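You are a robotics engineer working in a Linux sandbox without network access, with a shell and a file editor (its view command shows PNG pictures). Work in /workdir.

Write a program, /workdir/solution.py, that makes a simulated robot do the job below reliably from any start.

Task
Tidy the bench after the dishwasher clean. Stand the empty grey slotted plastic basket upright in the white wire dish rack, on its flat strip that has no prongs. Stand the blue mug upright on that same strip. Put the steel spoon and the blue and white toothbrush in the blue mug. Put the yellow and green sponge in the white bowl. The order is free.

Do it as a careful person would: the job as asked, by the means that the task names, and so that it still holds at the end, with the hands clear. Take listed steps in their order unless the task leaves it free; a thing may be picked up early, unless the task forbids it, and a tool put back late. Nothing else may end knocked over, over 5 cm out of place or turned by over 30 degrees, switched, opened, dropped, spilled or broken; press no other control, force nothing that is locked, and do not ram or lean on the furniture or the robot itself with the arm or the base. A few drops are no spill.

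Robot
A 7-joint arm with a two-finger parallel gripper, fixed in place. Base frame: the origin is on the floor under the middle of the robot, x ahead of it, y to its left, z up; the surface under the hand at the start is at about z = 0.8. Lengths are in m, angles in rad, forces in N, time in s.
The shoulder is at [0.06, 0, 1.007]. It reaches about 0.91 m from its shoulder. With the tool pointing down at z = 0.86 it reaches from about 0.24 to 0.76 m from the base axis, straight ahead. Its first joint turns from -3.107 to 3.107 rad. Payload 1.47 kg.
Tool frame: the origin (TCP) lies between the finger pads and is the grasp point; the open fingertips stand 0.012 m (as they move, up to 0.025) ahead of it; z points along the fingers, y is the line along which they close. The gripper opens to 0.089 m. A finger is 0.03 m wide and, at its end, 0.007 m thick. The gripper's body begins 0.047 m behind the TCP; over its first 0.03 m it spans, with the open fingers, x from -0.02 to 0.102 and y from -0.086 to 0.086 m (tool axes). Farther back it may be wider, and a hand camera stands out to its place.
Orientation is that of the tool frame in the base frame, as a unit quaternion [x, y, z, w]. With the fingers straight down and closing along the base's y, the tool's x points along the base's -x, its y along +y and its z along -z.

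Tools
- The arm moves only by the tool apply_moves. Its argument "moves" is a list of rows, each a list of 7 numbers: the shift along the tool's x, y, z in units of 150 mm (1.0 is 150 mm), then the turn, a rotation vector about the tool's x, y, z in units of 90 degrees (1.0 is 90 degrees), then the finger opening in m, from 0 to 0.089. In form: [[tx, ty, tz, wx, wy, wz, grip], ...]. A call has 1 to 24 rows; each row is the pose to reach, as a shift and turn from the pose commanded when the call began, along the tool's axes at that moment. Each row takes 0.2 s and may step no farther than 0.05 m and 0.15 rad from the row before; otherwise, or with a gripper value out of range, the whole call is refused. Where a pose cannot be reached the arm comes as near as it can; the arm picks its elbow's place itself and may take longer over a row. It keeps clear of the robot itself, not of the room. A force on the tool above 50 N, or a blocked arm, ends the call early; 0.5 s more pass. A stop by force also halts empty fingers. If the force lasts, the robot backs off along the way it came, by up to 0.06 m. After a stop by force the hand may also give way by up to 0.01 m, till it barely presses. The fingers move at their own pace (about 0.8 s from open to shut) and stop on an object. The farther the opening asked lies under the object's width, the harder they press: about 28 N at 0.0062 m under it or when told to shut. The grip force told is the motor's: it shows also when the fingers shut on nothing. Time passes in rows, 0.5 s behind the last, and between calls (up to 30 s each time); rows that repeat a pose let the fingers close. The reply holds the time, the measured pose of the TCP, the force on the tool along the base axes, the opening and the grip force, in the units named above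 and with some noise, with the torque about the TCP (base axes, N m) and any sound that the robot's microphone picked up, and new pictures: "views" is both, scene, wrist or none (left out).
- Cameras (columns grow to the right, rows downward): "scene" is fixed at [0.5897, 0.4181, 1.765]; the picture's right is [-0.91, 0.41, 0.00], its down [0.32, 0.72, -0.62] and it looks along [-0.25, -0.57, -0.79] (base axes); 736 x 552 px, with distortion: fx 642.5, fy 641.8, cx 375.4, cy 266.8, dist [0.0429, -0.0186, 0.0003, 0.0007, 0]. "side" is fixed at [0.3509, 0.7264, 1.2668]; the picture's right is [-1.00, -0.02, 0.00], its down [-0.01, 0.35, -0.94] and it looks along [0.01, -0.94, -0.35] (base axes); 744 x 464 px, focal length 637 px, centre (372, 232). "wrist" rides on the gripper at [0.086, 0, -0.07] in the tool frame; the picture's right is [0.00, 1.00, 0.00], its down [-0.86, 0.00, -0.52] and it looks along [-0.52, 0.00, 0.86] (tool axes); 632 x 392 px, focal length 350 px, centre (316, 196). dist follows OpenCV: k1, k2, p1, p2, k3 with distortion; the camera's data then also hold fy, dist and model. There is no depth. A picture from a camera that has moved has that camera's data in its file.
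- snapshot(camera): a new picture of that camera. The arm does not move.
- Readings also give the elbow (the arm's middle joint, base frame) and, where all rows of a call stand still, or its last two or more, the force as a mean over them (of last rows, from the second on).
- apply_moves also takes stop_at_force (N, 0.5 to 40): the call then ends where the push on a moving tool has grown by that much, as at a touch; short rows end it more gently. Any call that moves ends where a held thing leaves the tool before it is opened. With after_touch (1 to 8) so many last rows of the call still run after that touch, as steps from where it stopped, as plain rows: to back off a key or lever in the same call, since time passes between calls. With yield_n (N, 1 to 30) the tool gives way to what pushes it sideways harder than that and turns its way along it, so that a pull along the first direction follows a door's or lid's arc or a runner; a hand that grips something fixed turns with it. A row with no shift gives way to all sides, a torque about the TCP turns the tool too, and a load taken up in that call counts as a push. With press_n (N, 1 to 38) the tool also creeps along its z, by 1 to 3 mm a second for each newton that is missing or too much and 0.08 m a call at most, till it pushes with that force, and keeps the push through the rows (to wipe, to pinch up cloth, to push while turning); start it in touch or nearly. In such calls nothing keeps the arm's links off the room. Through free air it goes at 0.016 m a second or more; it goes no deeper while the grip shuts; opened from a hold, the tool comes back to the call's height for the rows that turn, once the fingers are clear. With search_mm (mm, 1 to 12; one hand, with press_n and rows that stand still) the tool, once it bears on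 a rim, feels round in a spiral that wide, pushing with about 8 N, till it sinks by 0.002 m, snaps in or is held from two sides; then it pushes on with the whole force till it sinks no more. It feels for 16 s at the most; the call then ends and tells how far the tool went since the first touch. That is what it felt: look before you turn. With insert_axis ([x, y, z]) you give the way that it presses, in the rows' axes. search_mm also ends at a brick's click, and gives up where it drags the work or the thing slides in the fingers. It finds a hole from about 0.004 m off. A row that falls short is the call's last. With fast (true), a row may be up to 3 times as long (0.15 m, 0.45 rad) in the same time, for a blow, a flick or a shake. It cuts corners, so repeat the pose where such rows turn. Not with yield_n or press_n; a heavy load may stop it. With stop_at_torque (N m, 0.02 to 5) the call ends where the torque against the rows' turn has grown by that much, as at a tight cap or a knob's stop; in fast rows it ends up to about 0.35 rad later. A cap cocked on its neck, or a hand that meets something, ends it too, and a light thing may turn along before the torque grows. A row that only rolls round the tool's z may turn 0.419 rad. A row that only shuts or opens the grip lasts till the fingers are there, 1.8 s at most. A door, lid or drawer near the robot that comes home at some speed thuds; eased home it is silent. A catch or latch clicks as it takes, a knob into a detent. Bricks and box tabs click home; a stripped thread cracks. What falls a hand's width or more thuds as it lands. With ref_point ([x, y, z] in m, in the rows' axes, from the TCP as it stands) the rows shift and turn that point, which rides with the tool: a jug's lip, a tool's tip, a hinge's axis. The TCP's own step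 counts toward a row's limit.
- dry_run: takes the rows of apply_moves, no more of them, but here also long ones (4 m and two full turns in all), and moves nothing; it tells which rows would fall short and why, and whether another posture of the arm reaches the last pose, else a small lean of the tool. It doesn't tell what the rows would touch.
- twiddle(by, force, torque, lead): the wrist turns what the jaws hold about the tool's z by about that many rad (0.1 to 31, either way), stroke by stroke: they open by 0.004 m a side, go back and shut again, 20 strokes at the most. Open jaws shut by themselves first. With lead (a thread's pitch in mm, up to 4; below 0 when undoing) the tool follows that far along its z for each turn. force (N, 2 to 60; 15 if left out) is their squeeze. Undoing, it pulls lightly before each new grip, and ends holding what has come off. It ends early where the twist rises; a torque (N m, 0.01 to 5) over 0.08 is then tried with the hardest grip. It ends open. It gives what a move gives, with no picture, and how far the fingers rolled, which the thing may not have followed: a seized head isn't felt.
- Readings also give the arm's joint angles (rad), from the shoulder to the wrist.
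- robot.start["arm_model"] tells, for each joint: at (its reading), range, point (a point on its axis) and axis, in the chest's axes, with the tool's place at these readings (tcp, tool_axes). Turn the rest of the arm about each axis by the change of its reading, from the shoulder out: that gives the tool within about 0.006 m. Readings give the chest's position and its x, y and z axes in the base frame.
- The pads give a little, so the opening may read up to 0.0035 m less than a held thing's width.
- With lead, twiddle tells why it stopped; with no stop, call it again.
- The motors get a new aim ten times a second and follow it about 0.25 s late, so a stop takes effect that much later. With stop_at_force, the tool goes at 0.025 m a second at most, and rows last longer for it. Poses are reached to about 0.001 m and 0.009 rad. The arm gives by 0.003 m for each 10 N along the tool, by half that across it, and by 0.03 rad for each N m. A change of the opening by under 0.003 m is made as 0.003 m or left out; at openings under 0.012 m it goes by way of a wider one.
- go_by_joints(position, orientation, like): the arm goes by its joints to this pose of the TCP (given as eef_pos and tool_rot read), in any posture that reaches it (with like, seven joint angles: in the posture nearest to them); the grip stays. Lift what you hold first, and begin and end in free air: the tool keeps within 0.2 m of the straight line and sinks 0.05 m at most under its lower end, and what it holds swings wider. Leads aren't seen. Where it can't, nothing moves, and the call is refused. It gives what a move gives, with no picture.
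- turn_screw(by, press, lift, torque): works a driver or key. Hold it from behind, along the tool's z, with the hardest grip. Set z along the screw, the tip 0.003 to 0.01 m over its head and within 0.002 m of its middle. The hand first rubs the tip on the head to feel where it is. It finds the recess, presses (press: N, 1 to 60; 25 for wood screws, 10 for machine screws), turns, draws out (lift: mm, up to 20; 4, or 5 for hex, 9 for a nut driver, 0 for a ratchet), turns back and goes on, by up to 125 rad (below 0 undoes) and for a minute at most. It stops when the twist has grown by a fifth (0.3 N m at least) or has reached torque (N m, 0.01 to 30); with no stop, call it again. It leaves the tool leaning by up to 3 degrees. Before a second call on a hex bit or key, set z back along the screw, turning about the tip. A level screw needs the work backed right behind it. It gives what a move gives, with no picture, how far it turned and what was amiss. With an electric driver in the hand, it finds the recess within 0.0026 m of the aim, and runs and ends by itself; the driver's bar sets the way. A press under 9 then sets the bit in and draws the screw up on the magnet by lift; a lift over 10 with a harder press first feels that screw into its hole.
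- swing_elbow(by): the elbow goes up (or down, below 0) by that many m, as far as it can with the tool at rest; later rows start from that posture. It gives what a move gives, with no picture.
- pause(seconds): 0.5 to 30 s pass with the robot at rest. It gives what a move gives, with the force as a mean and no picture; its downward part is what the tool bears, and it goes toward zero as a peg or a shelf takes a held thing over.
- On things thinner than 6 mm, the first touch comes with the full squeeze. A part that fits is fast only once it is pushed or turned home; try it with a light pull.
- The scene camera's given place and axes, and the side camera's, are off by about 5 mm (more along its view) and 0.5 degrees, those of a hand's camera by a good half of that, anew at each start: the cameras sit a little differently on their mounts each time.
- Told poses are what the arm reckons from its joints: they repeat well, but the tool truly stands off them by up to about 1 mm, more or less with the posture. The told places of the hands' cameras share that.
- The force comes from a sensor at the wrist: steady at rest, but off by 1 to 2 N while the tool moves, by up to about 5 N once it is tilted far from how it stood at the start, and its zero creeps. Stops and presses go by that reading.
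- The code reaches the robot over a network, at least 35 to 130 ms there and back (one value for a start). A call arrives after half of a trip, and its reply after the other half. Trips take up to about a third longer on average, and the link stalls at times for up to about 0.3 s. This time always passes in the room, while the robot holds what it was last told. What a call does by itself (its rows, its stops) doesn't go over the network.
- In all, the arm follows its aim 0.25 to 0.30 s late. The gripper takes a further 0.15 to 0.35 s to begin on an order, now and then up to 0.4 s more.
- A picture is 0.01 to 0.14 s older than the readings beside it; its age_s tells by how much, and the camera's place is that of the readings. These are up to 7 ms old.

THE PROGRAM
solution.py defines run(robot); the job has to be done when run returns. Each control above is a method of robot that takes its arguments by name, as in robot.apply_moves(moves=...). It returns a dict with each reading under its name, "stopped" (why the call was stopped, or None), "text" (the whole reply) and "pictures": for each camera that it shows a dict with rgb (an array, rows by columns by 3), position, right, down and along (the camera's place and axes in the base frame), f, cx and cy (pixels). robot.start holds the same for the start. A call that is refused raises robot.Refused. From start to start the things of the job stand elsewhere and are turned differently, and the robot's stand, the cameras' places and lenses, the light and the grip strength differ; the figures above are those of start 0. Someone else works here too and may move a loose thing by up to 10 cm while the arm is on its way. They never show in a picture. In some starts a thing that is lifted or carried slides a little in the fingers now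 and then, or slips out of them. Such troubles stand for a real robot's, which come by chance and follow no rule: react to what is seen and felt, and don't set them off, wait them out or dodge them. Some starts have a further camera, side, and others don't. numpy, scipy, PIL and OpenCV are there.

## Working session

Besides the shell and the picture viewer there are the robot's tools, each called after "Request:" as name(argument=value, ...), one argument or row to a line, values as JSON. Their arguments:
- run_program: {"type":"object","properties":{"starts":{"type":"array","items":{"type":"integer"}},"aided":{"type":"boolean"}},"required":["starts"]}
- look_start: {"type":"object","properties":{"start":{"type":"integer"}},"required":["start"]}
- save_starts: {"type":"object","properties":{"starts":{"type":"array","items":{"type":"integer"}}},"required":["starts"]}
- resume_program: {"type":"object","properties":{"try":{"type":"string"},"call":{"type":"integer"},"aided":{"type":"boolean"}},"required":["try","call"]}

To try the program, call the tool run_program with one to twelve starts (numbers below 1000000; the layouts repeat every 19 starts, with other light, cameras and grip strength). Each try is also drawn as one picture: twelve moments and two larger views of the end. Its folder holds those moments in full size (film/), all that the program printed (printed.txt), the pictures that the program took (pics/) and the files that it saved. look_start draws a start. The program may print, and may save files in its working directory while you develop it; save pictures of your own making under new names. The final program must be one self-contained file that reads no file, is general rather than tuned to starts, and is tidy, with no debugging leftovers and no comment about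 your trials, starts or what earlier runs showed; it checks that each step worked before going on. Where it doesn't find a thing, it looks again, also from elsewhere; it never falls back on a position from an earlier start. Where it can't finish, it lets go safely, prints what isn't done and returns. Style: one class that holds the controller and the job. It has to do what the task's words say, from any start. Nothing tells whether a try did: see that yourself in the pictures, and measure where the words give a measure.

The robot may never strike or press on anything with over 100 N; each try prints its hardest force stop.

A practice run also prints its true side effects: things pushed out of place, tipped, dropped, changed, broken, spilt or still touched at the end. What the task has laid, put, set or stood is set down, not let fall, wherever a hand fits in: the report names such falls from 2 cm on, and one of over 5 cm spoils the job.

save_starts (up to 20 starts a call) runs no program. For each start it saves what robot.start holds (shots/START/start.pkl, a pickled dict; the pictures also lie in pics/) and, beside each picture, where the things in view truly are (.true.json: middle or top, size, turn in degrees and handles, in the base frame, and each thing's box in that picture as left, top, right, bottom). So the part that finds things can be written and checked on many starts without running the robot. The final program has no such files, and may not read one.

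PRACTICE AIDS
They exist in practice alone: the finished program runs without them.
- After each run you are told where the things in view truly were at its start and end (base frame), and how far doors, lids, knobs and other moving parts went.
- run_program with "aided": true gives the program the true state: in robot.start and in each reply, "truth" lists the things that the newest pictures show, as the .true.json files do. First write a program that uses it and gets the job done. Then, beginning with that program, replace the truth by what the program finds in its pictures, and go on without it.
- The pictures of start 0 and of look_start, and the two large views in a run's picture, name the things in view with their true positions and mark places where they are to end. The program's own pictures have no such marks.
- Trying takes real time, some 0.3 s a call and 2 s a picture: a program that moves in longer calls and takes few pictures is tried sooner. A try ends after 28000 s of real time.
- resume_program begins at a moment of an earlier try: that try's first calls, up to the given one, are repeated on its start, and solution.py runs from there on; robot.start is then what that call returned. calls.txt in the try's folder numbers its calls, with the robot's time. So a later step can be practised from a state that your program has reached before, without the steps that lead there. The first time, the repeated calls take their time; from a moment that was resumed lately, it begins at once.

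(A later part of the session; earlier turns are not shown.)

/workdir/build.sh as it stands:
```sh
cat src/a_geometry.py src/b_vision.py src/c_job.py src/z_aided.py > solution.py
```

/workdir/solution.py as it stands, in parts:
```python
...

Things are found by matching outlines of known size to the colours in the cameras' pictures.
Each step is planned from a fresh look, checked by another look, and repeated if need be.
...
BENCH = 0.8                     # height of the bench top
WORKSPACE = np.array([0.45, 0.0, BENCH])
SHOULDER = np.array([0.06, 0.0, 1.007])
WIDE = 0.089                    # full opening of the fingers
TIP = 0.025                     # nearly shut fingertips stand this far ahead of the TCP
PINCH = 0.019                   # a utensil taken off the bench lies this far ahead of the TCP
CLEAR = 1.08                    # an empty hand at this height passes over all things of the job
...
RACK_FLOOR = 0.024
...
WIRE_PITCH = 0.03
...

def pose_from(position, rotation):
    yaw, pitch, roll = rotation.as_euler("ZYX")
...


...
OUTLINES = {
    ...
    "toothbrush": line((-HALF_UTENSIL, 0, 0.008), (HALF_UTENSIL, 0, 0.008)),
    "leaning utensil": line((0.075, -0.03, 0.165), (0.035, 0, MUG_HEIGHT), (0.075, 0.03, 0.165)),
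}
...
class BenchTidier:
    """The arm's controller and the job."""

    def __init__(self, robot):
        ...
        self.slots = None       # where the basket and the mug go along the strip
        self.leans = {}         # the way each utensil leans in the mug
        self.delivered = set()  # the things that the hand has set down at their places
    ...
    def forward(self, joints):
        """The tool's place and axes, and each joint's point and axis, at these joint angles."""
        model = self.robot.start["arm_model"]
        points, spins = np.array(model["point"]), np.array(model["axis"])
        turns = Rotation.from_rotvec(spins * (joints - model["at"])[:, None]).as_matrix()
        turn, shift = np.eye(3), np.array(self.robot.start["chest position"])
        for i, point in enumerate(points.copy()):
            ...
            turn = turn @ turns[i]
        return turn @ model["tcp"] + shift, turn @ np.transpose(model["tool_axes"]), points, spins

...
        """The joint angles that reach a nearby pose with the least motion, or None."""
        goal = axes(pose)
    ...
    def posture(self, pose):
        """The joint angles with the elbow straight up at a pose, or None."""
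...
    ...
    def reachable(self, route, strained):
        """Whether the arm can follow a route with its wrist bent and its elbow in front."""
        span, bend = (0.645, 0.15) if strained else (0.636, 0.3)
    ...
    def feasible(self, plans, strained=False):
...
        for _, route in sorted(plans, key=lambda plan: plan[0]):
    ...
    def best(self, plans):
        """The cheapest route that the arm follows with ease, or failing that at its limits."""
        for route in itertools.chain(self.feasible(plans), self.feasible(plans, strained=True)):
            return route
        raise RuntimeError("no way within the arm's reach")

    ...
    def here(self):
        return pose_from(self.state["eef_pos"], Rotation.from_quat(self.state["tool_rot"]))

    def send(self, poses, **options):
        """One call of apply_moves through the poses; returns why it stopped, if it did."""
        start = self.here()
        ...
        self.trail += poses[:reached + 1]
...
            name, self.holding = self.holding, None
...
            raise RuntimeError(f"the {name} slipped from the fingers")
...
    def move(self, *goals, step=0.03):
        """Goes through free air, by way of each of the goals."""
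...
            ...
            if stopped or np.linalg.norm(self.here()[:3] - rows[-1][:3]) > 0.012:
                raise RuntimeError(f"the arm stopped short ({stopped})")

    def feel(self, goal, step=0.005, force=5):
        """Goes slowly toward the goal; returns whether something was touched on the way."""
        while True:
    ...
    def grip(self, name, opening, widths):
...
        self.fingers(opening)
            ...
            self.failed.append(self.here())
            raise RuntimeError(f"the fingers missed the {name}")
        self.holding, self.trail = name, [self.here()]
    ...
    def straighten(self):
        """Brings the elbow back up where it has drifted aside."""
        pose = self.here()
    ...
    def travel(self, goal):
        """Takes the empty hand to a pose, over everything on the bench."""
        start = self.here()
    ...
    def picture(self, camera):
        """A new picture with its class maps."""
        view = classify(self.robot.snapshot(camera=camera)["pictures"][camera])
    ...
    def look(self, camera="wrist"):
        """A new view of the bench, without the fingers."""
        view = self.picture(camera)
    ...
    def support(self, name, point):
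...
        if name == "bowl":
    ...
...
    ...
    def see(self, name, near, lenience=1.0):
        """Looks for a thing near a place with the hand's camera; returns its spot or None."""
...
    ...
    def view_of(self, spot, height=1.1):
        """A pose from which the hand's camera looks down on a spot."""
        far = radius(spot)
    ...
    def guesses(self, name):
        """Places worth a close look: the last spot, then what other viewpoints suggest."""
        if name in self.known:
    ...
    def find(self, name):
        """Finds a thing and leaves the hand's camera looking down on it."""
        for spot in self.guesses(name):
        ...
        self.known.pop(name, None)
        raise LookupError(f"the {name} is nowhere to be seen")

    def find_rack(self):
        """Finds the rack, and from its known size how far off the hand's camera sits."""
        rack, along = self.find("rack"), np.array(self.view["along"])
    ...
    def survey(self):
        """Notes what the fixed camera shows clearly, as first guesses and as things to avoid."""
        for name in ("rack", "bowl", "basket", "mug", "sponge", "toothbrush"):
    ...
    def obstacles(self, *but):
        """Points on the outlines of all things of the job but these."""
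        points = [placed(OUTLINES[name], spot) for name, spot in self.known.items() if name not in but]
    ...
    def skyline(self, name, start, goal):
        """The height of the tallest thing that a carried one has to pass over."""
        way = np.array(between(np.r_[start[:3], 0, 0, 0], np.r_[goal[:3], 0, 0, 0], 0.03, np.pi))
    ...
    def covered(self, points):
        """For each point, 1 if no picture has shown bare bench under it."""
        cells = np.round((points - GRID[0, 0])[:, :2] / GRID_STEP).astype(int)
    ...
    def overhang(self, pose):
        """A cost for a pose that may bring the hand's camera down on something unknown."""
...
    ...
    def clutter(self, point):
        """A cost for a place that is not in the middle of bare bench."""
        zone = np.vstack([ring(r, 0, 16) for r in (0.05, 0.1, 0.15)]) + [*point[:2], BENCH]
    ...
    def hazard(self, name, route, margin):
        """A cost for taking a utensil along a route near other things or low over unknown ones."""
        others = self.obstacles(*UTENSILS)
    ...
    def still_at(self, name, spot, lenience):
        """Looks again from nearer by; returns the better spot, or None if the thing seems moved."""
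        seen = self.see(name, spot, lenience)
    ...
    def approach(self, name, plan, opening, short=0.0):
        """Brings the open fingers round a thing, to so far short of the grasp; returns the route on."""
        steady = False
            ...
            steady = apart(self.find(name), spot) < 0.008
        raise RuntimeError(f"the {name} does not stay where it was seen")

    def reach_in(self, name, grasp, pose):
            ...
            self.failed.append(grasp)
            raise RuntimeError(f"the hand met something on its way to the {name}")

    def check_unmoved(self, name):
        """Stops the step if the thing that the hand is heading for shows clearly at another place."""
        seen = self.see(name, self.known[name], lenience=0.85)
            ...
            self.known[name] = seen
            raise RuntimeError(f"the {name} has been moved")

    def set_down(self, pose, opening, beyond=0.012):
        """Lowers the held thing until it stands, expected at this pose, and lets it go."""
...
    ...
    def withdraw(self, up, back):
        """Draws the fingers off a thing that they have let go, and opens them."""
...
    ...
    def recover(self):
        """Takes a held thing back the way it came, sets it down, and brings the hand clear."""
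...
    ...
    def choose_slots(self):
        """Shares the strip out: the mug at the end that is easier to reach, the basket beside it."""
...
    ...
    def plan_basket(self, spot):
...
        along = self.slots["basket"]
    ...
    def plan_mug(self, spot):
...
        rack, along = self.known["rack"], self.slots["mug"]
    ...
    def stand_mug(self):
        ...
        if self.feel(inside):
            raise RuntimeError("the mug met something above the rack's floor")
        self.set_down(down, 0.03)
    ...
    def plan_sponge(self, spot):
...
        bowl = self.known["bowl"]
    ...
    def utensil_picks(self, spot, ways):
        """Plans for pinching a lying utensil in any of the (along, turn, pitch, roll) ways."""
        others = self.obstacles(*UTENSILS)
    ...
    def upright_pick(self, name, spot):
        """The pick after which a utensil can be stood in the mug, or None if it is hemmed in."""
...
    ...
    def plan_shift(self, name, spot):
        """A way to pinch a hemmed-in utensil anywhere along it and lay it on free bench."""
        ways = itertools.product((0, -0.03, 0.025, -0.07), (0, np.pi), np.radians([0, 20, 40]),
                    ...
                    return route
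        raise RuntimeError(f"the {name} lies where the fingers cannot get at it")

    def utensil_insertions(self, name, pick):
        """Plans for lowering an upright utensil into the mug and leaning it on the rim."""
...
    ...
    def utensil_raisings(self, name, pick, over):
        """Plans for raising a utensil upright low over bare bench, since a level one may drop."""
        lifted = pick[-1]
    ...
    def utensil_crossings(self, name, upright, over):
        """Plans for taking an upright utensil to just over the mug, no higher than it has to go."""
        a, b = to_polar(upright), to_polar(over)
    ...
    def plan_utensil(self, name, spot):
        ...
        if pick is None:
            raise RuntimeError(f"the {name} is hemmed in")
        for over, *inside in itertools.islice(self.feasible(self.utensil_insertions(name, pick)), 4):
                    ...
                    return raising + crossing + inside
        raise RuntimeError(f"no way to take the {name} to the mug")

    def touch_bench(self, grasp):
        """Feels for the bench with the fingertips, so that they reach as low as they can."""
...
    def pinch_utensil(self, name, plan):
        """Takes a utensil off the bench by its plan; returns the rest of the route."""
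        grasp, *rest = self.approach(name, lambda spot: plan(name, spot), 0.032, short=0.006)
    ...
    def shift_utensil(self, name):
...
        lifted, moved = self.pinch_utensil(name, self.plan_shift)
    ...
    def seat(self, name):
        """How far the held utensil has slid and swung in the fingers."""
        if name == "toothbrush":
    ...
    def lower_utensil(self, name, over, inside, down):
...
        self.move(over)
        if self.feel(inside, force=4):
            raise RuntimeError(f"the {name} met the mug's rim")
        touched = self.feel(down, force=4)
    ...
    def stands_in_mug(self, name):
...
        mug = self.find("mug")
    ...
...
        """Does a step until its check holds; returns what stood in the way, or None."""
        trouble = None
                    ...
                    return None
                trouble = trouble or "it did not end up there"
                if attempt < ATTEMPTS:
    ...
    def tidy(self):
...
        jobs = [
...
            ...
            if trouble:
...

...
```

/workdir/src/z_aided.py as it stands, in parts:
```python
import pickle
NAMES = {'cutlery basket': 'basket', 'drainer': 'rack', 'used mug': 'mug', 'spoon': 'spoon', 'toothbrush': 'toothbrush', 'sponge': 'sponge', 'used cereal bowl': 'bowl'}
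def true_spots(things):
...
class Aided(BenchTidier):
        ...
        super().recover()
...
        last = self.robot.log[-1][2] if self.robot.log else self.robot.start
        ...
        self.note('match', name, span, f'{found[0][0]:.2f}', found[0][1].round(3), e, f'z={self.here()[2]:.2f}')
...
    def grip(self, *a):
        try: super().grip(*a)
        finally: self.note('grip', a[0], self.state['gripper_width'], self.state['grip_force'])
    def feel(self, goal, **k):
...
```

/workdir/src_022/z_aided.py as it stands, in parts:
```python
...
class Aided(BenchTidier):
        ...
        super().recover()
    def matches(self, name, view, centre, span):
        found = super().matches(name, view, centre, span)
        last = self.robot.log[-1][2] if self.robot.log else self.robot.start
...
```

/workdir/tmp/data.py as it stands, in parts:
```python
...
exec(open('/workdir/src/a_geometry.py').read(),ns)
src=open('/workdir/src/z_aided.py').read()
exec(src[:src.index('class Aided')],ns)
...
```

```bash
cd /workdir && cat > src/c_job.py <<'E'
class BenchTidier:
    """The arm's controller and the job."""

    def __init__(self, robot):
        self.robot = robot
        self.state = robot.start
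        self.opening = WIDE
        self.holding = None     # the name of the thing in the fingers
        self.trail = []         # the poses passed since it was gripped
        self.known = {}         # the spot where each thing was last seen or put
        self.overview = classify(robot.start["pictures"]["scene"])
        self.bare = bare_bench(self.overview)   # where some picture has shown the bench's wood
        self.view = None        # the hand camera's latest view
        self.camera_error = 0   # how far that camera sits ahead of its told place
        self.slots = None       # where the basket and the mug go along the strip
        self.leans = {}         # the way each utensil leans in the mug
        self.delivered = set()  # the things that the hand has set down at their places
        self.failed = []        # grasp poses that met something or caught nothing

    # ---- The arm's kinematics

    def forward(self, joints):
        """The tool's place and axes, and each joint's point and axis, at these joint angles."""
        model = self.robot.start["arm_model"]
        points, spins = np.array(model["point"]), np.array(model["axis"])
        turns = Rotation.from_rotvec(spins * (joints - model["at"])[:, None]).as_matrix()
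        turn, shift = np.eye(3), np.array(self.robot.start["chest position"])
        for i, point in enumerate(points.copy()):
            points[i], spins[i] = turn @ point + shift, turn @ spins[i]
            shift = shift + turn @ (point - turns[i] @ point)
            turn = turn @ turns[i]
        return turn @ model["tcp"] + shift, turn @ np.transpose(model["tool_axes"]), points, spins

    def follow(self, joints, pose, free=(1, 1, 1, 1, 1, 1, 1)):
        """The joint angles that reach a nearby pose with the least motion, or None."""
        goal = axes(pose)
        for _ in range(8):
            place, turn, points, spins = self.forward(joints)
            error = np.r_[pose[:3] - place, Rotation.from_matrix(goal @ turn.T).as_rotvec()]
            if np.linalg.norm(error) < 0.002:
                return joints
            jacobian = np.vstack([np.cross(spins, place - points).T, spins.T]) * free
            damped = jacobian @ jacobian.T + 1e-4 * np.eye(6)
            joints = joints + jacobian.T @ np.linalg.solve(damped, error)
        return None

    def posture(self, pose):
        """The joint angles with the elbow straight up at a pose, or None."""
        joints = np.array([azimuth(pose), 0, 0, 1.6, 0, 1.55, -twist_of(pose)])
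        place, turn = self.forward(joints)[:2]
        for step in between(pose_from(place, Rotation.from_matrix(turn)), pose, 0.1, 0.3):
            joints = self.follow(joints, step, free=(1, 1, 0, 1, 1, 1, 1))
            if joints is None:
                return None
        return joints

    def reachable(self, route, strained):
        """Whether the arm can follow a route with its wrist bent and its elbow in front."""
        span, bend = (0.645, 0.15) if strained else (0.636, 0.3)
        if any(stretch(pose) > span or abs(twist_of(pose)) > MAX_TWIST for pose in route):
            return False
        joints = self.posture(route[0])
        for pose in along_route(route, 0.06, 0.2):
            joints = None if joints is None else self.follow(joints, pose)
            if joints is None or not (joints[1] > -0.75 and joints[3] < 3.13
                                      and bend < joints[5] < 2.6 and abs(joints[6]) < 3.11):
                return False
        return True

    def feasible(self, plans, strained=False):
        """The routes of the plans that the arm can follow, cheapest first."""
        for _, route in sorted(plans, key=lambda plan: plan[0]):
            untried = not any(alike(route[1], grasp) for grasp in self.failed)
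            if untried and self.reachable(route, strained):
                yield route

    def best(self, plans):
        """The cheapest route that the arm follows with ease, or failing that at its limits."""
        for route in itertools.chain(self.feasible(plans), self.feasible(plans, strained=True)):
            return route
        raise RuntimeError("no way within the arm's reach")

    # ---- Moving

    def here(self):
        return pose_from(self.state["eef_pos"], Rotation.from_quat(self.state["tool_rot"]))

    def send(self, poses, **options):
        """One call of apply_moves through the poses; returns why it stopped, if it did."""
        start = self.here()
        turn = axes(start)
        rows = [[*((pose[:3] - start[:3]) @ turn / 0.15),
                 *(Rotation.from_matrix(turn.T @ axes(pose)).as_rotvec() / (np.pi / 2)),
                 self.opening] for pose in poses]
        self.state = self.robot.apply_moves(moves=np.array(rows).tolist(), **options)
        end, stopped = self.here(), self.state["stopped"]
        reached = np.argmin([np.linalg.norm(pose[:3] - end[:3]) for pose in poses])
        self.trail += poses[:reached + 1]
        if self.holding and (not self.gripped() or "left the tool" in (stopped or "")):
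            name, self.holding = self.holding, None
            self.known[name] = np.r_[end[:2], self.support(name, end), self.known[name][3]]
            raise RuntimeError(f"the {name} slipped from the fingers")
        return stopped

    def move(self, *goals, step=0.03):
        """Goes through free air, by way of each of the goals."""
        poses = along_route([self.here(), *goals], step, min(0.14, 5 * step))
        for first in range(0, len(poses), 24):
            rows = poses[first:first + 24]
            stopped = self.send(rows)
            if stopped or np.linalg.norm(self.here()[:3] - rows[-1][:3]) > 0.012:
                raise RuntimeError(f"the arm stopped short ({stopped})")

    def feel(self, goal, step=0.005, force=5):
        """Goes slowly toward the goal; returns whether something was touched on the way."""
        while True:
            poses = between(self.here(), goal, step, 0.03)
            if self.send(poses[:24], stop_at_force=force):
                return True
            if len(poses) <= 24:
                return False

    def fingers(self, opening):
        self.opening = opening
        self.send([self.here()] * 3)

    def gripped(self):
        return self.state["gripper_width"] > self.opening + 0.001

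    def grip(self, name, opening, widths):
        """Shuts the fingers on a thing, which has to hold them within these widths apart."""
        self.fingers(opening)
        if not (self.gripped() and widths[0] < self.state["gripper_width"] < widths[1]):
            self.failed.append(self.here())
            raise RuntimeError(f"the fingers missed the {name}")
        self.holding, self.trail = name, [self.here()]
        self.delivered.discard(name)

    def release(self, opening):
        self.holding = None
        self.fingers(opening)

    def by_joints(self, pose, joints):
        self.state = self.robot.go_by_joints(
            position=pose[:3].tolist(), like=joints.tolist(),
            orientation=Rotation.from_matrix(axes(pose)).as_quat().tolist())

    def straighten(self):
        """Brings the elbow back up where it has drifted aside."""
        pose = self.here()
        joints = self.posture(pose)
        if joints is not None and np.abs(joints - self.state["joint angles"]).max() > 0.3:
            self.by_joints(pose, joints)

    def travel(self, goal):
        """Takes the empty hand to a pose, over everything on the bench."""
        start = self.here()
        route = [eased(at_height(pose, max(pose[2], CLEAR))) for pose in (start, goal)]
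        if abs(twist_of(start) - twist_of(goal)) > 1 or abs(start[4] - goal[4]) > 0.6:
            turn, distance, z, twist, _, _ = (to_polar(route[0]) + to_polar(route[1])) / 2
            route.insert(1, eased(from_polar([turn, np.clip(distance, 0.36, 0.55), z, twist, 0, 0])))
        self.move(*route, step=0.04)
        self.straighten()
        self.move(goal)

    # ---- Looking

    def picture(self, camera):
        """A new picture with its class maps."""
        view = classify(self.robot.snapshot(camera=camera)["pictures"][camera])
        if camera == "wrist":
            view["position"] = view["position"] + self.camera_error * np.array(view["along"])
        return view

    def look(self, camera="wrist"):
        """A new view of the bench, without the fingers."""
        view = self.picture(camera)
        if camera == "wrist":
            view = self.view = masked(view, *finger_outlines(self.here(), self.state["gripper_width"]))
        self.bare = np.maximum(self.bare, bare_bench(view))
        return view

    def support(self, name, point):
        """The height of a thing's foot at a place: in the rack, in the bowl or on the bench."""
        if name == "bowl":
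            return BENCH
        if "rack" in self.known and all(np.abs(relative(point, self.known["rack"])[:2]) < [0.19, 0.14]):
            return BENCH + RACK_FLOOR
        if "bowl" in self.known and apart(point, self.known["bowl"]) < 0.05:
            return BENCH + BOWL_FLOOR
        return BENCH

    def locate(self, name, view, centre, span):
        """The best match for a thing in a view, within span of the centre, as (score, spot)."""
        if name == "rack":      # its mesh matches only at the right range, which cameras tell poorly
            return best_of(entry for rise in (-0.008, 0, 0.008, 0.016)
                           for entry in search(name, view, np.r_[centre[:2], BENCH + rise], span))
        if name in UTENSILS and "rack" in self.known:
            view = masked(view, placed(OUTLINES["rack"], self.known["rack"]))
        level = self.support(name, centre) if span < 0.2 else BENCH
        return best_of(refine(name, view, at_height(spot, self.support(name, spot)))
                       for _, spot in search(name, view, np.r_[centre[:2], level], span))

    def see(self, name, near, lenience=1.0):
        """Looks for a thing near a place with the hand's camera; returns its spot or None."""
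        score, spot = self.locate(name, self.look(), near, 0.13)
        return spot if score * lenience > SURE[name] else None

    def view_of(self, spot, height=1.1):
        """A pose from which the hand's camera looks down on a spot."""
        far = radius(spot)
        distance = np.clip(far - 0.04, 0.33, 0.66)
        pitch = np.radians(31) + np.arctan2(far - distance - 0.04, height + 0.1 - spot[2])
        pitch = min(pitch, np.interp(distance, [0.33, 0.45], np.radians([8, 45])))
        return from_polar([azimuth(spot), distance, height, 0, pitch, 0])

    def guesses(self, name):
        """Places worth a close look: the last spot, then what other viewpoints suggest."""
        if name in self.known:
            yield self.known[name]
        for camera in ("scene", "side"):
            if camera in self.robot.start["pictures"]:
                score, spot = self.locate(name, self.look(camera), WORKSPACE, 0.7)
                if score > 0.9 * SURE[name] and radius(spot) < 0.9:
                    yield spot
        for distance, turn in itertools.product((0.55, 0.3), np.radians([-20, 15, -55, 50])):
            centre = at_height(SHOULDER + distance * heading(turn), BENCH)
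            self.travel(self.view_of(centre, height=1.16))
            score, spot = self.locate(name, self.look(), centre, 0.3)
            if score > 0.9 * SURE[name]:
                yield spot

    def find(self, name):
        """Finds a thing and leaves the hand's camera looking down on it."""
        for spot in self.guesses(name):
            for _ in range(3):
                self.travel(self.view_of(spot))
                guess, spot = spot, self.see(name, spot)
                if spot is None:
                    break
                if apart(spot, guess) < 0.04:
                    self.known[name] = spot
                    return spot
        self.known.pop(name, None)
        raise LookupError(f"the {name} is nowhere to be seen")

    def find_rack(self):
        """Finds the rack, and from its known size how far off the hand's camera sits."""
        rack, along = self.find("rack"), np.array(self.view["along"])
        wire = np.r_[WIRE_PITCH * heading(rack[3]), 0]
        _, rack = best_of(refine("rack", self.view, rack + k * wire) for k in range(-2, 3))
        error = (BENCH - rack[2]) / along[2]
        self.known["rack"] = rack + np.r_[error * along, 0]
        self.camera_error += error

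    def survey(self):
        """Notes what the fixed camera shows clearly, as first guesses and as things to avoid."""
        for name in ("rack", "bowl", "basket", "mug", "sponge", "toothbrush"):
            score, spot = self.locate(name, self.overview, WORKSPACE, 0.7)
            if score > SURE[name]:
                self.known[name] = spot

    # ---- Keeping clear

    def obstacles(self, *but):
        """Points on the outlines of all things of the job but these."""
        points = [placed(OUTLINES[name], spot) for name, spot in self.known.items() if name not in but]
        if "mug" in self.known:
            points += [placed(OUTLINES["leaning utensil"], [*self.known["mug"][:3], yaw])
                       for yaw in self.leans.values()]
        return np.vstack(points)

    def skyline(self, name, start, goal):
        """The height of the tallest thing that a carried one has to pass over."""
        way = np.array(between(np.r_[start[:3], 0, 0, 0], np.r_[goal[:3], 0, 0, 0], 0.03, np.pi))
        others = self.obstacles(name)
        return others[cdist(others[:, :2], way[:, :2]).min(axis=1) < 0.06, 2].max(initial=start[2])

    def covered(self, points):
        """For each point, 1 if no picture has shown bare bench under it."""
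        cells = np.round((points - GRID[0, 0])[:, :2] / GRID_STEP).astype(int)
        return 1 - self.bare[tuple(np.clip(cells, 0, len(GRID) - 1).T)]

    def overhang(self, pose):
        """A cost for a pose that may bring the hand's camera down on something unknown."""
        camera = carried(beside(line((0.06, 0, -0.06), (0.11, 0, -0.06), step=0.01), [0, 0.025, 0]), pose)
        taken = [sample(view, camera[None])[0, :, COOL] for view in (self.view, self.overview)]
        return 3 * np.minimum(*taken).mean()

    def clutter(self, point):
        """A cost for a place that is not in the middle of bare bench."""
        zone = np.vstack([ring(r, 0, 16) for r in (0.05, 0.1, 0.15)]) + [*point[:2], BENCH]
        nearest = np.linalg.norm(self.obstacles(*UTENSILS)[:, :2] - point[:2], axis=1).min()
        return 4 * self.covered(zone).mean() + 15 * max(0.2 - nearest, 0)

    def hazard(self, name, route, margin):
        """A cost for taking a utensil along a route near other things or low over unknown ones."""
        others = self.obstacles(*UTENSILS)
        shaft = line((-UTENSILS[name], 0, TIP), (2 * HALF_UTENSIL - UTENSILS[name], 0, TIP), step=0.02)
        path = along_route(route, 0.04, 0.4)
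        swept = np.vstack([carried(shaft, pose) for pose in path])
        gap = min(cdist(swept, others).min(), *(clearance(pose, 0.01, others) for pose in path))
        return 200 * max(margin - gap, 0) + 0.1 * self.covered(swept[swept[:, 2] < BENCH + 0.1]).sum()

    # ---- Picking and placing

    def still_at(self, name, spot, lenience):
        """Looks again from nearer by; returns the better spot, or None if the thing seems moved."""
        seen = self.see(name, spot, lenience)
        if seen is None or apart(seen, spot) > 0.02:
            return None
        turn = 0 if name == "mug" else turn_between(name, spot, seen)
        return np.r_[seen[:3], spot[3] + turn] if abs(turn) < 0.25 else None

    def approach(self, name, plan, opening, short=0.0):
        """Brings the open fingers round a thing, to so far short of the grasp; returns the route on."""
        steady = False
        for _ in range(4):
            spot = self.known[name]
            hover, grasp, *rest = plan(spot)
            self.opening = WIDE
            self.travel(hover)
            seen = self.still_at(name, spot, lenience=1.15)
            if seen is not None:
                grasp = np.r_[placed(relative(grasp, spot), seen), grasp[3] + seen[3] - spot[3], grasp[4:]]
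            if steady or seen is not None:
                self.opening = opening
                self.reach_in(name, grasp, backed(grasp, 0.05))
                if steady or self.still_at(name, seen, lenience=1.7) is not None:
                    self.reach_in(name, grasp, raised(grasp, short))
                    return [grasp, *rest]
                self.move(hover)
            self.opening = WIDE
            steady = apart(self.find(name), spot) < 0.008
        raise RuntimeError(f"the {name} does not stay where it was seen")

    def reach_in(self, name, grasp, pose):
        if self.feel(pose):
            self.failed.append(grasp)
            raise RuntimeError(f"the hand met something on its way to the {name}")

    def check_unmoved(self, name):
        """Stops the step if the thing that the hand is heading for shows clearly at another place."""
        seen = self.see(name, self.known[name], lenience=0.85)
        if seen is not None and apart(seen, self.known[name]) > 0.02:
            self.known[name] = seen
            raise RuntimeError(f"the {name} has been moved")

    def set_down(self, pose, opening, beyond=0.012):
        """Lowers the held thing until it stands, expected at this pose, and lets it go."""
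        if not self.feel(raised(pose, 0.008)):
            self.feel(raised(pose, -beyond), step=0.002)
        self.release(opening)

    def withdraw(self, up, back):
        """Draws the fingers off a thing that they have let go, and opens them."""
        self.move(eased(raised(backed(self.here(), back), up)), step=0.015)
        self.fingers(WIDE)

    def recover(self):
        """Takes a held thing back the way it came, sets it down, and brings the hand clear."""
        regardless = contextlib.suppress(RuntimeError, self.robot.Refused)
        if self.holding:
            origin, *way = self.trail
            with regardless:
                self.move(*[pose for pose in way[::-1] if pose[2] > origin[2] + 0.028])
            if self.holding:
                with regardless:
                    self.feel(at_height(self.here(), origin[2] - 0.003), step=0.003)
        with regardless:
            loose = min(WIDE, self.state["gripper_width"] + 0.025)
            self.release(WIDE if self.holding == "sponge" else loose)
            self.withdraw(0.06, 0.04)

    # ---- The basket and the mug

    def on_strip(self, along):
        return placed([along, -STRIP, RACK_FLOOR], self.known["rack"])

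    def choose_slots(self):
        """Shares the strip out: the mug at the end that is easier to reach, the basket beside it."""
        first, second = (abs(radius(self.on_strip(along)) - 0.58) for along in (-0.14, 0.14))
        mug, basket = (-0.142, 0.04) if first < second else (0.118, -0.062)
        self.slots = {"mug": mug, "basket": basket}

    def plan_basket(self, spot):
        """The route that takes the basket by its handle."""
        along = self.slots["basket"]
        handle = [0, 0, BASKET_HANDLE - 0.003]
        others = self.obstacles("basket")
        # It enters the rack over the near half of the strip, unless it stands in it already.
        entry = self.on_strip(along if self.support("basket", spot) > BENCH else -0.6 * along)
        high = self.skyline("basket", spot, entry) + BASKET_HANDLE + 0.035
        plans = []
        for pitch, grasp_turn, set_turn in itertools.product(
                np.radians([0, 15, 25, 30, 35, 40, 45]), (0, np.pi), (0, np.pi)):
            grasp = np.r_[spot[:3] + handle, spot[3] + grasp_turn, pitch, 0]
            down = np.r_[self.on_strip(along) + handle, self.known["rack"][3] + set_turn, pitch, 0]
            over = np.r_[entry[:2], high, down[3:]]
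            route = [eased(raised(grasp, 0.12)), grasp, raised(grasp, 0.03),
                     eased(at_height(grasp, high)), eased(over), raised(down, 0.04), down]
            cost = (pitch + 0.3 * abs(twist_of(grasp) - twist_of(down))
                    + 20 * max(stretch(down) - 0.61, 0) + crowding(grasp, 0.06, others))
            plans.append((cost, route))
        return self.best(plans)

    def stand_basket(self):
        _, *carry, down = self.approach("basket", self.plan_basket, 0.06)
        self.grip("basket", 0, (0.004, 0.02))
        self.move(*carry)
        self.set_down(down, 0.05)
        self.delivered.add("basket")
        self.known["basket"] = np.r_[self.on_strip(self.slots["basket"]), down[3]]
        self.withdraw(0.03, 0.07)

    def plan_mug(self, spot):
        """The route that takes the mug by its wall and stands it with the handle out of the way."""
        rack, along = self.known["rack"], self.slots["mug"]
        others = self.obstacles("mug")
        inward = 0 if along < 0 else np.pi
        high = self.skyline("mug", spot, self.on_strip(along)) + MUG_HEIGHT + 0.03
        plans = []
        for pitch, pinch, side, handle in itertools.product(
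                np.radians([0, 12, 24]), np.radians(np.arange(45, 316, 15)), (1, -1),
                np.radians([-30, 0, 20, 40])):
            goal = np.r_[self.on_strip(along), rack[3] + inward - np.sign(along) * handle]
            rim = (MUG_RADIUS - 0.004) * heading(pinch) + [0, 0, MUG_HEIGHT - 0.018]
            grasp, down = (np.r_[placed(rim, mug), mug[3] + pinch + side * np.pi / 2, pitch, 0]
                           for mug in (spot, goal))
            route = [eased(raised(grasp, 0.12)), grasp, raised(grasp, 0.03),
                     eased(at_height(grasp, high)), eased(at_height(down, high)), raised(down, 0.05), down]
            cost = (pitch + 0.2 * abs(twist_of(grasp) - twist_of(down)) + 0.1 * abs(twist_of(grasp))
                    + 0.5 * abs(handle - np.radians(30)) + 0.3 * abs(np.sin(pinch))
                    + 20 * max(stretch(down) - 0.61, 0)
                    + crowding(grasp, 0.04, others) + crowding(down, 0.03, others))
            plans.append((cost, route))
        return self.best(plans)

    def stand_mug(self):
        grasp, *carry, inside, down = self.approach("mug", self.plan_mug, 0.04)
        self.grip("mug", 0, (0.002, 0.016))
        self.move(*carry)
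        if self.feel(inside):
            raise RuntimeError("the mug met something above the rack's floor")
        self.set_down(down, 0.03)
        self.delivered.add("mug")
        yaw = self.known["mug"][3] + down[3] - grasp[3]
        self.known["mug"] = np.r_[self.on_strip(self.slots["mug"]), yaw]
        self.withdraw(0.07, 0.0)

    # ---- The sponge

    def plan_sponge(self, spot):
        """The route that takes the sponge across its width and lays it in the bowl."""
        bowl = self.known["bowl"]
        inside = bowl[:3] - 0.008 * heading(azimuth(bowl)) + [0, 0, BOWL_FLOOR + SPONGE_HEIGHT]
        others = self.obstacles("sponge")
        high = self.skyline("sponge", spot, bowl) + 0.09
        plans = []
        for turn, pitch, twist in itertools.product(
                (0, np.pi), np.radians([0, 15, 30]), np.radians([0, -20, 20])):
            grasp = eased(np.r_[spot[:3] + [0, 0, 0.03], spot[3] + turn, pitch, 0])
            down = eased(np.r_[inside, azimuth(bowl) + twist, grasp[4], 0])
            route = [eased(raised(grasp, 0.12)), grasp, eased(at_height(grasp, high)),
                     eased(at_height(down, high)), down]
            cost = (pitch + abs(twist) + 1.5 * abs(down[4] - grasp[4]) + abs(grasp[5])
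                    + 0.1 * abs(twist_of(grasp)) + crowding(grasp, WIDE, others) + self.overhang(grasp))
            plans.append((cost, route))
        return self.best(plans)

    def put_sponge(self):
        _, *carry, down = self.approach("sponge", self.plan_sponge, WIDE)
        self.grip("sponge", 0.042, (0.035, 0.07))
        self.move(*carry, step=0.02)
        self.check_unmoved("bowl")
        self.feel(down)
        self.release(0.084)     # wide, so that no finger rubs on the foam as it withdraws
        self.delivered.add("sponge")
        self.known["sponge"] = self.known["bowl"] + [0, 0, BOWL_FLOOR, 0]
        self.withdraw(0.04, 0.06)

    # ---- The spoon and the toothbrush: pinched from above, then raised upright by the hand's pitch

    def utensil_picks(self, spot, ways):
        """Plans for pinching a lying utensil in any of the (along, turn, pitch, roll) ways."""
        others = self.obstacles(*UTENSILS)
        for along, turn, pitch, roll in ways:
            polar = to_polar(np.r_[placed([along, 0, 0], spot), spot[3] + turn, pitch, roll])
            polar[3] = np.clip(polar[3], 0.01 - MAX_TWIST, MAX_TWIST - 0.01)
            grasp = raised(backed(from_polar(polar), PINCH), 0.006 + 0.02 * abs(roll) + 0.015 * pitch)
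            if min(clearance(backed(grasp, by), 0.032, others) for by in (0, 0.04)) > 0.003:
                cost = (8 * abs(roll) + 2 * pitch + 5 * abs(along - 0.025)
                        + crowding(grasp, 0.032, others, 0.015))
                yield cost, [eased(backed(grasp, 0.12)), grasp, eased(backed(grasp, 0.02))]

    def upright_pick(self, name, spot):
        """The pick after which a utensil can be stood in the mug, or None if it is hemmed in."""
        ways = [(HALF_UTENSIL - UTENSILS[name], np.pi, 0, roll) for roll in np.radians([0, -4, 4])]
        return next(self.feasible(self.utensil_picks(spot, ways)), None)

    def plan_shift(self, name, spot):
        """A way to pinch a hemmed-in utensil anywhere along it and lay it on free bench."""
        ways = itertools.product((0, -0.03, 0.025, -0.07), (0, np.pi), np.radians([0, 20, 40]),
                                 np.radians(np.arange(-36, 37, 12)))
        others = self.obstacles(*UTENSILS)
        shaft = placed(OUTLINES[name], spot)
        for hover, grasp, _ in itertools.islice(self.feasible(self.utensil_picks(spot, ways)), 4):
            lifted = raised(grasp, 0.008)
            plans = []
            for distance, yaw in itertools.product((0.07, 0.12, 0.17), np.radians(range(0, 360, 30))):
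                way = distance * heading(yaw)
                gap = min(min(cdist(shaft + k * way, others).min(),
                              clearance(shifted(grasp, k * way), 0.02, others))
                          for k in (0.25, 0.5, 0.75, 1))
                cost = self.clutter(spot[:3] + way) + 4 * distance + 300 * max(0.02 - gap, 0)
                plans.append((cost, [hover, grasp, lifted, shifted(lifted, way)]))
            for route in self.feasible(plans):
                if self.upright_pick(name, spot + np.r_[route[3][:3] - lifted[:3], 0]) is not None:
                    return route
        raise RuntimeError(f"the {name} lies where the fingers cannot get at it")

    def utensil_insertions(self, name, pick):
        """Plans for lowering an upright utensil into the mug and leaning it on the rim."""
        mug, end = self.known["mug"], lower_end(UTENSILS[name])
        others = self.obstacles(*UTENSILS)
        entry = 0.012 if self.leans else 0.003      # a second utensil goes in behind the first
        for twist, pitch in itertools.product(np.radians(range(-100, 101, 10)), np.radians([72, 66])):
            yaw = azimuth(mug) + twist
            stages = ((0.003, MUG_HEIGHT + 0.04, UPRIGHT), (entry, MUG_HEIGHT - 0.02, UPRIGHT),
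                      (0.02, MUG_FLOOR, pitch))
            route = [holding_at(mug[:3] - back * heading(yaw) + [0, 0, z], end, yaw, tilt)
                     for back, z, tilt in stages]
            cost = abs(abs(twist) - np.radians(50)) + 0.2 * abs(twist - twist_of(pick[-1])) - pitch
            yield cost + crowding(route[-1], 0.035, others, 0.02), route

    def utensil_raisings(self, name, pick, over):
        """Plans for raising a utensil upright low over bare bench, since a level one may drop."""
        lifted = pick[-1]
        for swing, distance in itertools.product(np.radians(range(-40, 41, 10)), (0.44, 0.5, 0.56)):
            upright = from_polar([azimuth(lifted) + swing, distance, BENCH + UTENSILS[name] + 0.07,
                                  twist_of(over), UPRIGHT, 0])
            risk = self.clutter(upright[:3] + 0.04 * heading(upright[3])) + 2 * apart(lifted, upright)
            a, b = to_polar(lifted), to_polar(upright)
            for turned, tilted, rise in ((0.5, 0.5, 0), (0.75, 0.3, 0), (1, 0, 0), (0.1, 0, 0.1)):
                share = [0.6, 0.6, 0.2 + 0.6 * tilted, turned, tilted, 1]
                middle = raised(from_polar(a + (b - a) * share), rise)
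                hazard = self.hazard(name, [lifted, middle, upright], 0.02)
                yield risk + hazard - tilted + 5 * rise, [*pick, middle, upright]

    def utensil_crossings(self, name, upright, over):
        """Plans for taking an upright utensil to just over the mug, no higher than it has to go."""
        a, b = to_polar(upright), to_polar(over)
        for rise, share in itertools.product((0, 0.08), (0, 0.3, 0.6)):
            middle = at_height(from_polar(a + (b - a) * share), over[2] + rise)
            route = [upright, middle, raised(over, rise), over]
            yield self.hazard(name, route, 0.03) + 10 * rise - share, route

    def plan_utensil(self, name, spot):
        pick = self.upright_pick(name, spot)
        if pick is None:
            raise RuntimeError(f"the {name} is hemmed in")
        for over, *inside in itertools.islice(self.feasible(self.utensil_insertions(name, pick)), 4):
            raisings = self.feasible(self.utensil_raisings(name, pick, over))
            for *raising, upright in itertools.islice(raisings, 6):
                for crossing in self.feasible(self.utensil_crossings(name, upright, over)):
                    return raising + crossing + inside
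        raise RuntimeError(f"no way to take the {name} to the mug")

    def touch_bench(self, grasp):
        """Feels for the bench with the fingertips, so that they reach as low as they can."""
        self.feel(raised(grasp, -0.008), step=0.0015, force=3)

    def pinch_utensil(self, name, plan):
        """Takes a utensil off the bench by its plan; returns the rest of the route."""
        grasp, *rest = self.approach(name, lambda spot: plan(name, spot), 0.032, short=0.006)
        self.touch_bench(grasp)
        if abs(grasp[5]) > 0.1:
            self.fingers(0.018)
            self.touch_bench(grasp)
        self.grip(name, 0, (0.001, 0.017))
        return rest

    def shift_utensil(self, name):
        """Moves a hemmed-in utensil, just off the bench, to where it can be picked."""
        lifted, moved = self.pinch_utensil(name, self.plan_shift)
        pose = self.here()
        self.move(raised(pose, 0.008))
        self.feel(shifted(raised(pose, 0.008), moved[:3] - lifted[:3]))
        self.set_down(at_height(self.here(), pose[2]), 0.032, beyond=0.002)
        self.known[name] = self.known[name] + np.r_[self.here()[:2] - pose[:2], 0, 0]
        self.withdraw(0.02, 0.07)

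    def seat(self, name):
        """How far the held utensil has slid and swung in the fingers."""
        if name == "toothbrush":
            return toothbrush_seat(self.picture("wrist"), self.here())
        # A spoon that has rolled onto its edge hangs with its bowl a little ahead of the fingers.
        return 0.0, 0.06 if self.state["gripper_width"] < 0.006 else 0.0

    def lower_utensil(self, name, over, inside, down):
        """Feels a utensil down to the mug's floor, going round what stops it early, and lets it go."""
        self.move(over)
        if self.feel(inside, force=4):
            raise RuntimeError(f"the {name} met the mug's rim")
        touched = self.feel(down, force=4)
        for aside in (0.012, -0.012):
            if self.here()[2] > down[2] + 0.022:
                goal = shifted(down, aside * axes(down)[:, 1])
                self.feel(at_height(goal, self.here()[2] + 0.012), force=4)
                touched = self.feel(goal, force=4)
        if not touched:
            self.feel(raised(self.here(), -0.015), step=0.002, force=4)
        self.release(0.035)
        self.leans[name] = down[3]
        self.known.pop(name, None)
        self.withdraw(0.02, 0.07)
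        self.move(np.r_[self.here()[:2], CLEAR, down[3], np.radians(30), 0])

    def put_utensil(self, name):
        if self.upright_pick(name, self.find(name)) is None:
            self.shift_utensil(name)
            self.find(name)
        route = self.pinch_utensil(name, self.plan_utensil)
        self.move(*route[:-3])
        seat = self.seat(name)
        self.lower_utensil(name, *(reseated(pose, UTENSILS[name], *seat) for pose in route[-3:]))

    # ---- The checks, and the job as a whole

    def stands_on_strip(self, name):
        self.find_rack()
        if self.slots is None:
            self.choose_slots()
        spot = self.find(name)
        along, across, _ = relative(spot, self.known["rack"])
        aligned = name == "mug" or abs(turn_between(name, spot, self.known["rack"])) < 0.25
        other = "basket" if name == "mug" else "mug"
        leaves_room = other in self.delivered or abs(along - self.slots[other]) > 0.155
        on_strip = abs(across + STRIP) < 0.035 and abs(along) < 0.18
        return name in self.delivered and on_strip and aligned and leaves_room

    def lies_in_bowl(self, name):
        bowl = self.find("bowl")
        return apart(self.find(name), bowl) < 0.04 and name in self.delivered

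    def stands_in_mug(self, name):
        """Seen from above, the spoon breaks up the mug's even floor and the toothbrush shows blue."""
        mug = self.find("mug")
        if name not in self.leans:
            return False
        floor = np.vstack([ring(r, MUG_HEIGHT - 0.01) for r in np.arange(0.003, 0.022, 0.003)])
        if name == "spoon":
            light = sample(self.view, placed(floor, mug)[None])[0, :, LIGHT]
            return np.ptp(np.percentile(light, [10, 90])) > 0.58
        mouth = np.vstack([floor, ring(0.025, MUG_HEIGHT), ring(0.029, MUG_HEIGHT)])
        return sample(self.view, placed(mouth, mug)[None])[0, :, BLUE].mean() > 0.04

    def ensure(self, name, check, step):
        """Does a step until its check holds; returns what stood in the way, or None."""
        trouble = None
        for attempt in range(ATTEMPTS + 1):
            try:
                if check(name):
                    return None
                trouble = trouble or "it did not end up there"
                if attempt < ATTEMPTS:
                    step()
            except LookupError as error:
                return str(error)
            except (RuntimeError, self.robot.Refused) as error:
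                trouble = str(error)
                self.recover()
        return trouble

    def tidy(self):
        """Does the job, and then goes over it again, since a later step may upset an earlier one."""
        jobs = [
            ("basket", "on the rack's strip", self.stands_on_strip, self.stand_basket),
            ("mug", "on the rack's strip", self.stands_on_strip, self.stand_mug),
            ("sponge", "in the bowl", self.lies_in_bowl, self.put_sponge),
            ("spoon", "in the mug", self.stands_in_mug, lambda: self.put_utensil("spoon")),
            ("toothbrush", "in the mug", self.stands_in_mug, lambda: self.put_utensil("toothbrush")),
        ]
        self.survey()
        ready = from_polar([azimuth(self.here()), 0.45, 1.2, 0, np.radians(31), 0])
        self.by_joints(ready, self.posture(ready))
        for _ in range(2):
            self.failed = []
            troubles = [self.ensure(name, check, step) for name, _, check, step in jobs]
        with contextlib.suppress(RuntimeError, self.robot.Refused):
            self.travel(from_polar([0, 0.42, 1.2, 0, 0.3, 0]))
        for (name, place, _, _), trouble in zip(jobs, troubles):
            if trouble:
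                print(f"Not done: the {name} {place} ({trouble}).")


def run(robot):
    BenchTidier(robot).tidy()
E
python - <<'E'
p='/workdir/src/z_aided.py'; s=open(p).read()
s=s.replace("""    def matches(self, name, view, centre, span):
        found = super().matches(name, view, centre, span)""","""    def locate(self, name, view, centre, span):
        found = [super().locate(name, view, centre, span)]""").replace("        return found\n","        return found[0]\n")
open(p,'w').write(s)
E
sh build.sh; awk 'length>105{print FILENAME": "FNR": "length}' src/c_job.py; python -c "import ast;ast.parse(open('solution.py').read())"; cat tmp/plantest2.py | head -70
```

```text
src/c_job.py: 286: 106
src/c_job.py: 325: 107
src/c_job.py: 431: 107
# planning under measurement noise and nudges; checks the raising against the true clutter
import sys,glob,json,pickle,time
sys.path.insert(0,'/workdir'); sys.path.insert(0,'/workdir/tmp')
from solution import *
from multiprocessing import Pool
import data
class R: pass
def one(d):
    st,pics=data.runpics(d); s=int(d.split('start')[1])
    rng=np.random.default_rng(s+int(sys.argv[2])); out=[]
    r=R(); r.start=st
    things=[t for f in glob.glob(f'shots/{s%19}/pics/*.true.json') for t in json.load(open(f))['things']]
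    T=true_spots(things)
    other={t['name']:t for t in things if t['name'] not in NAMES and 'centre' in t and .8<t['centre'][2]<1.0 and 'size' in t and max(t['size'][:2])<.3}
    j=BenchTidier(r); bare=j.bare
    for p in pics[:22]: bare=np.maximum(bare,bare_bench(data.view(p['pic'],p['state'],p['cam'])))
    for trial in range(int(sys.argv[3])):
        j=BenchTidier(r); j.bare=bare; j.view=j.overview
        j.known={n:v+np.r_[rng.normal(0,.003,2),0,rng.normal(0,.01)] for n,v in T.items()}
        who='-'
        if trial:
            for _ in range(50):
                who=rng.choice(['basket','mug','sponge','spoon','toothbrush','bowl'])
                c=j.known[who]+np.r_[rng.uniform(.04,.1)*heading(rng.uniform(0,7)),rng.uniform(-.4,.4)]
                pts=placed(OUTLINES[who],c)
                if cdist(pts[:,:2],j.obstacles(who)[:,:2]).min()>.01 and relative(c,T['rack'])[1]>-.24 and all(apart(c,np.array(t['centre']))>.11 for t in other.values()): j.known[who]=c; break
        j.choose_slots()
        for n,f in [('basket',j.plan_basket),('mug',j.plan_mug),('sponge',j.plan_sponge),('spoon',lambda p:j.plan_utensil('spoon',p)),('toothbrush',lambda p:j.plan_utensil('toothbrush',p))]:
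            try:
                if n in UTENSILS and j.upright_pick(n,j.known[n]) is None:
                    route=j.plan_shift(n,j.known[n]); j.known[n]=j.known[n]+np.r_[route[3][:3]-route[2][:3],0]; out.append(f'shift:{n[:2]}({who[:3]})')
                route=f(j.known[n])
                if n=='basket': j.known[n]=np.r_[j.on_strip(j.slots[n]),j.known['rack'][3]]
                elif n=='mug': j.known[n]=np.r_[j.on_strip(j.slots[n]),j.known[n][3]+route[-1][3]-route[1][3]]
                elif n=='sponge': j.known[n]=j.known['bowl']+[0,0,.025,0]
                else:
                    shaft=line((-UTENSILS[n],0,TIP),(.06,0,TIP),step=.02)
                    path=[p for a,b in zip(route[2:],route[3:-2]) for p in between(a,b,.02,.2)]
                    sw=np.vstack([shaft@axes(p).T+p[:3] for p in path])
                    for k,t in other.items():
                        c=np.array(t['centre']); top=2*c[2]-.8
                        g=np.hypot(np.maximum(np.linalg.norm(sw[:,:2]-c[:2],axis=1)-.035,0),np.maximum(sw[:,2]-top,0)).min()
                        if g<.02: out.append(f'NEAR:{n[:2]}-{k}({who[:3]}){g*1000:.0f}')
                    j.known.pop(n); j.leans[n]=route[-1][3]
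            except RuntimeError as e: out.append(f'FAIL:{n}({who},{j.known[n].round(2)}) {str(e)[:22]}')
    return s,out
if __name__=='__main__':
    ds={}
    for d in sorted(glob.glob(sys.argv[1])): ds[int(d.split('start')[1])%19]=d
    with Pool() as P:
        for s,out in P.imap(one,[ds[k] for k in sorted(ds)]): print(s%19,s,*out,flush=True)
```

```bash
cd /workdir && cat > tmp/equiv.py <<'E'
import sys; sys.path.insert(0,'tmp')
from data import *
def load(d):
    m={}; exec(''.join(open(f'{d}/{f}.py').read() for f in ('a_geometry','b_vision','c_job')),m); return m
A,B=load('src_022'),load('src')
class R: pass
for s in (0,3,7,14):
    st,T=start(s); r=R(); r.start=st; outs=[]
    for m in (A,B):
        j=m['BenchTidier'](r); j.view=j.overview; j.survey(); out=[j.known[k] for k in sorted(j.known)]
        j.known={k:v.copy() for k,v in T.items()}; j.choose_slots()
        out+=[np.array(j.plan_basket(T['basket']))]; j.known['basket']=np.r_[j.on_strip(j.slots['basket']),T['rack'][3]]
        out+=[np.array(j.plan_mug(T['mug']))]; j.known['mug']=np.r_[j.on_strip(j.slots['mug']),T['rack'][3]]
        out+=[np.array(j.plan_sponge(T['sponge']))]
        for n in ('spoon','toothbrush'):
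            out+=[np.array(j.plan_shift(n,T[n])),np.array(j.plan_utensil(n,T[n]))]; j.leans[n]=out[-1][-1][3]
        outs.append(out)
    print(s,[round(float(np.abs(a-b).max()),4) for a,b in zip(*outs)],len(outs[0]),len(outs[1]),flush=True)
E
timeout 550 python tmp/equiv.py 2>&1 | tail
```

```text
0 [0.0, 0.0, 0.0, 0.004, 0.0, 0.0, 0.0, 0.0, 0.0, 0.0, 0.0, 0.0, 0.0] 13 13
3 [0.0, 0.0, 0.0, 0.003, 0.0, 0.0, 0.0, 0.0, 0.0, 0.0, 0.0, 0.0, 0.0] 13 13
7 [0.0, 0.0, 0.0, 0.0, 0.0, 0.0, 0.0, 0.0, 0.0, 0.0, 0.0, 0.0, 0.0] 13 13
14 [0.0, 0.0, 0.0, 0.0, 0.0, 0.0, 0.0, 0.0, 0.0, 0.0, 0.0, 0.0, 0.0] 13 13
```

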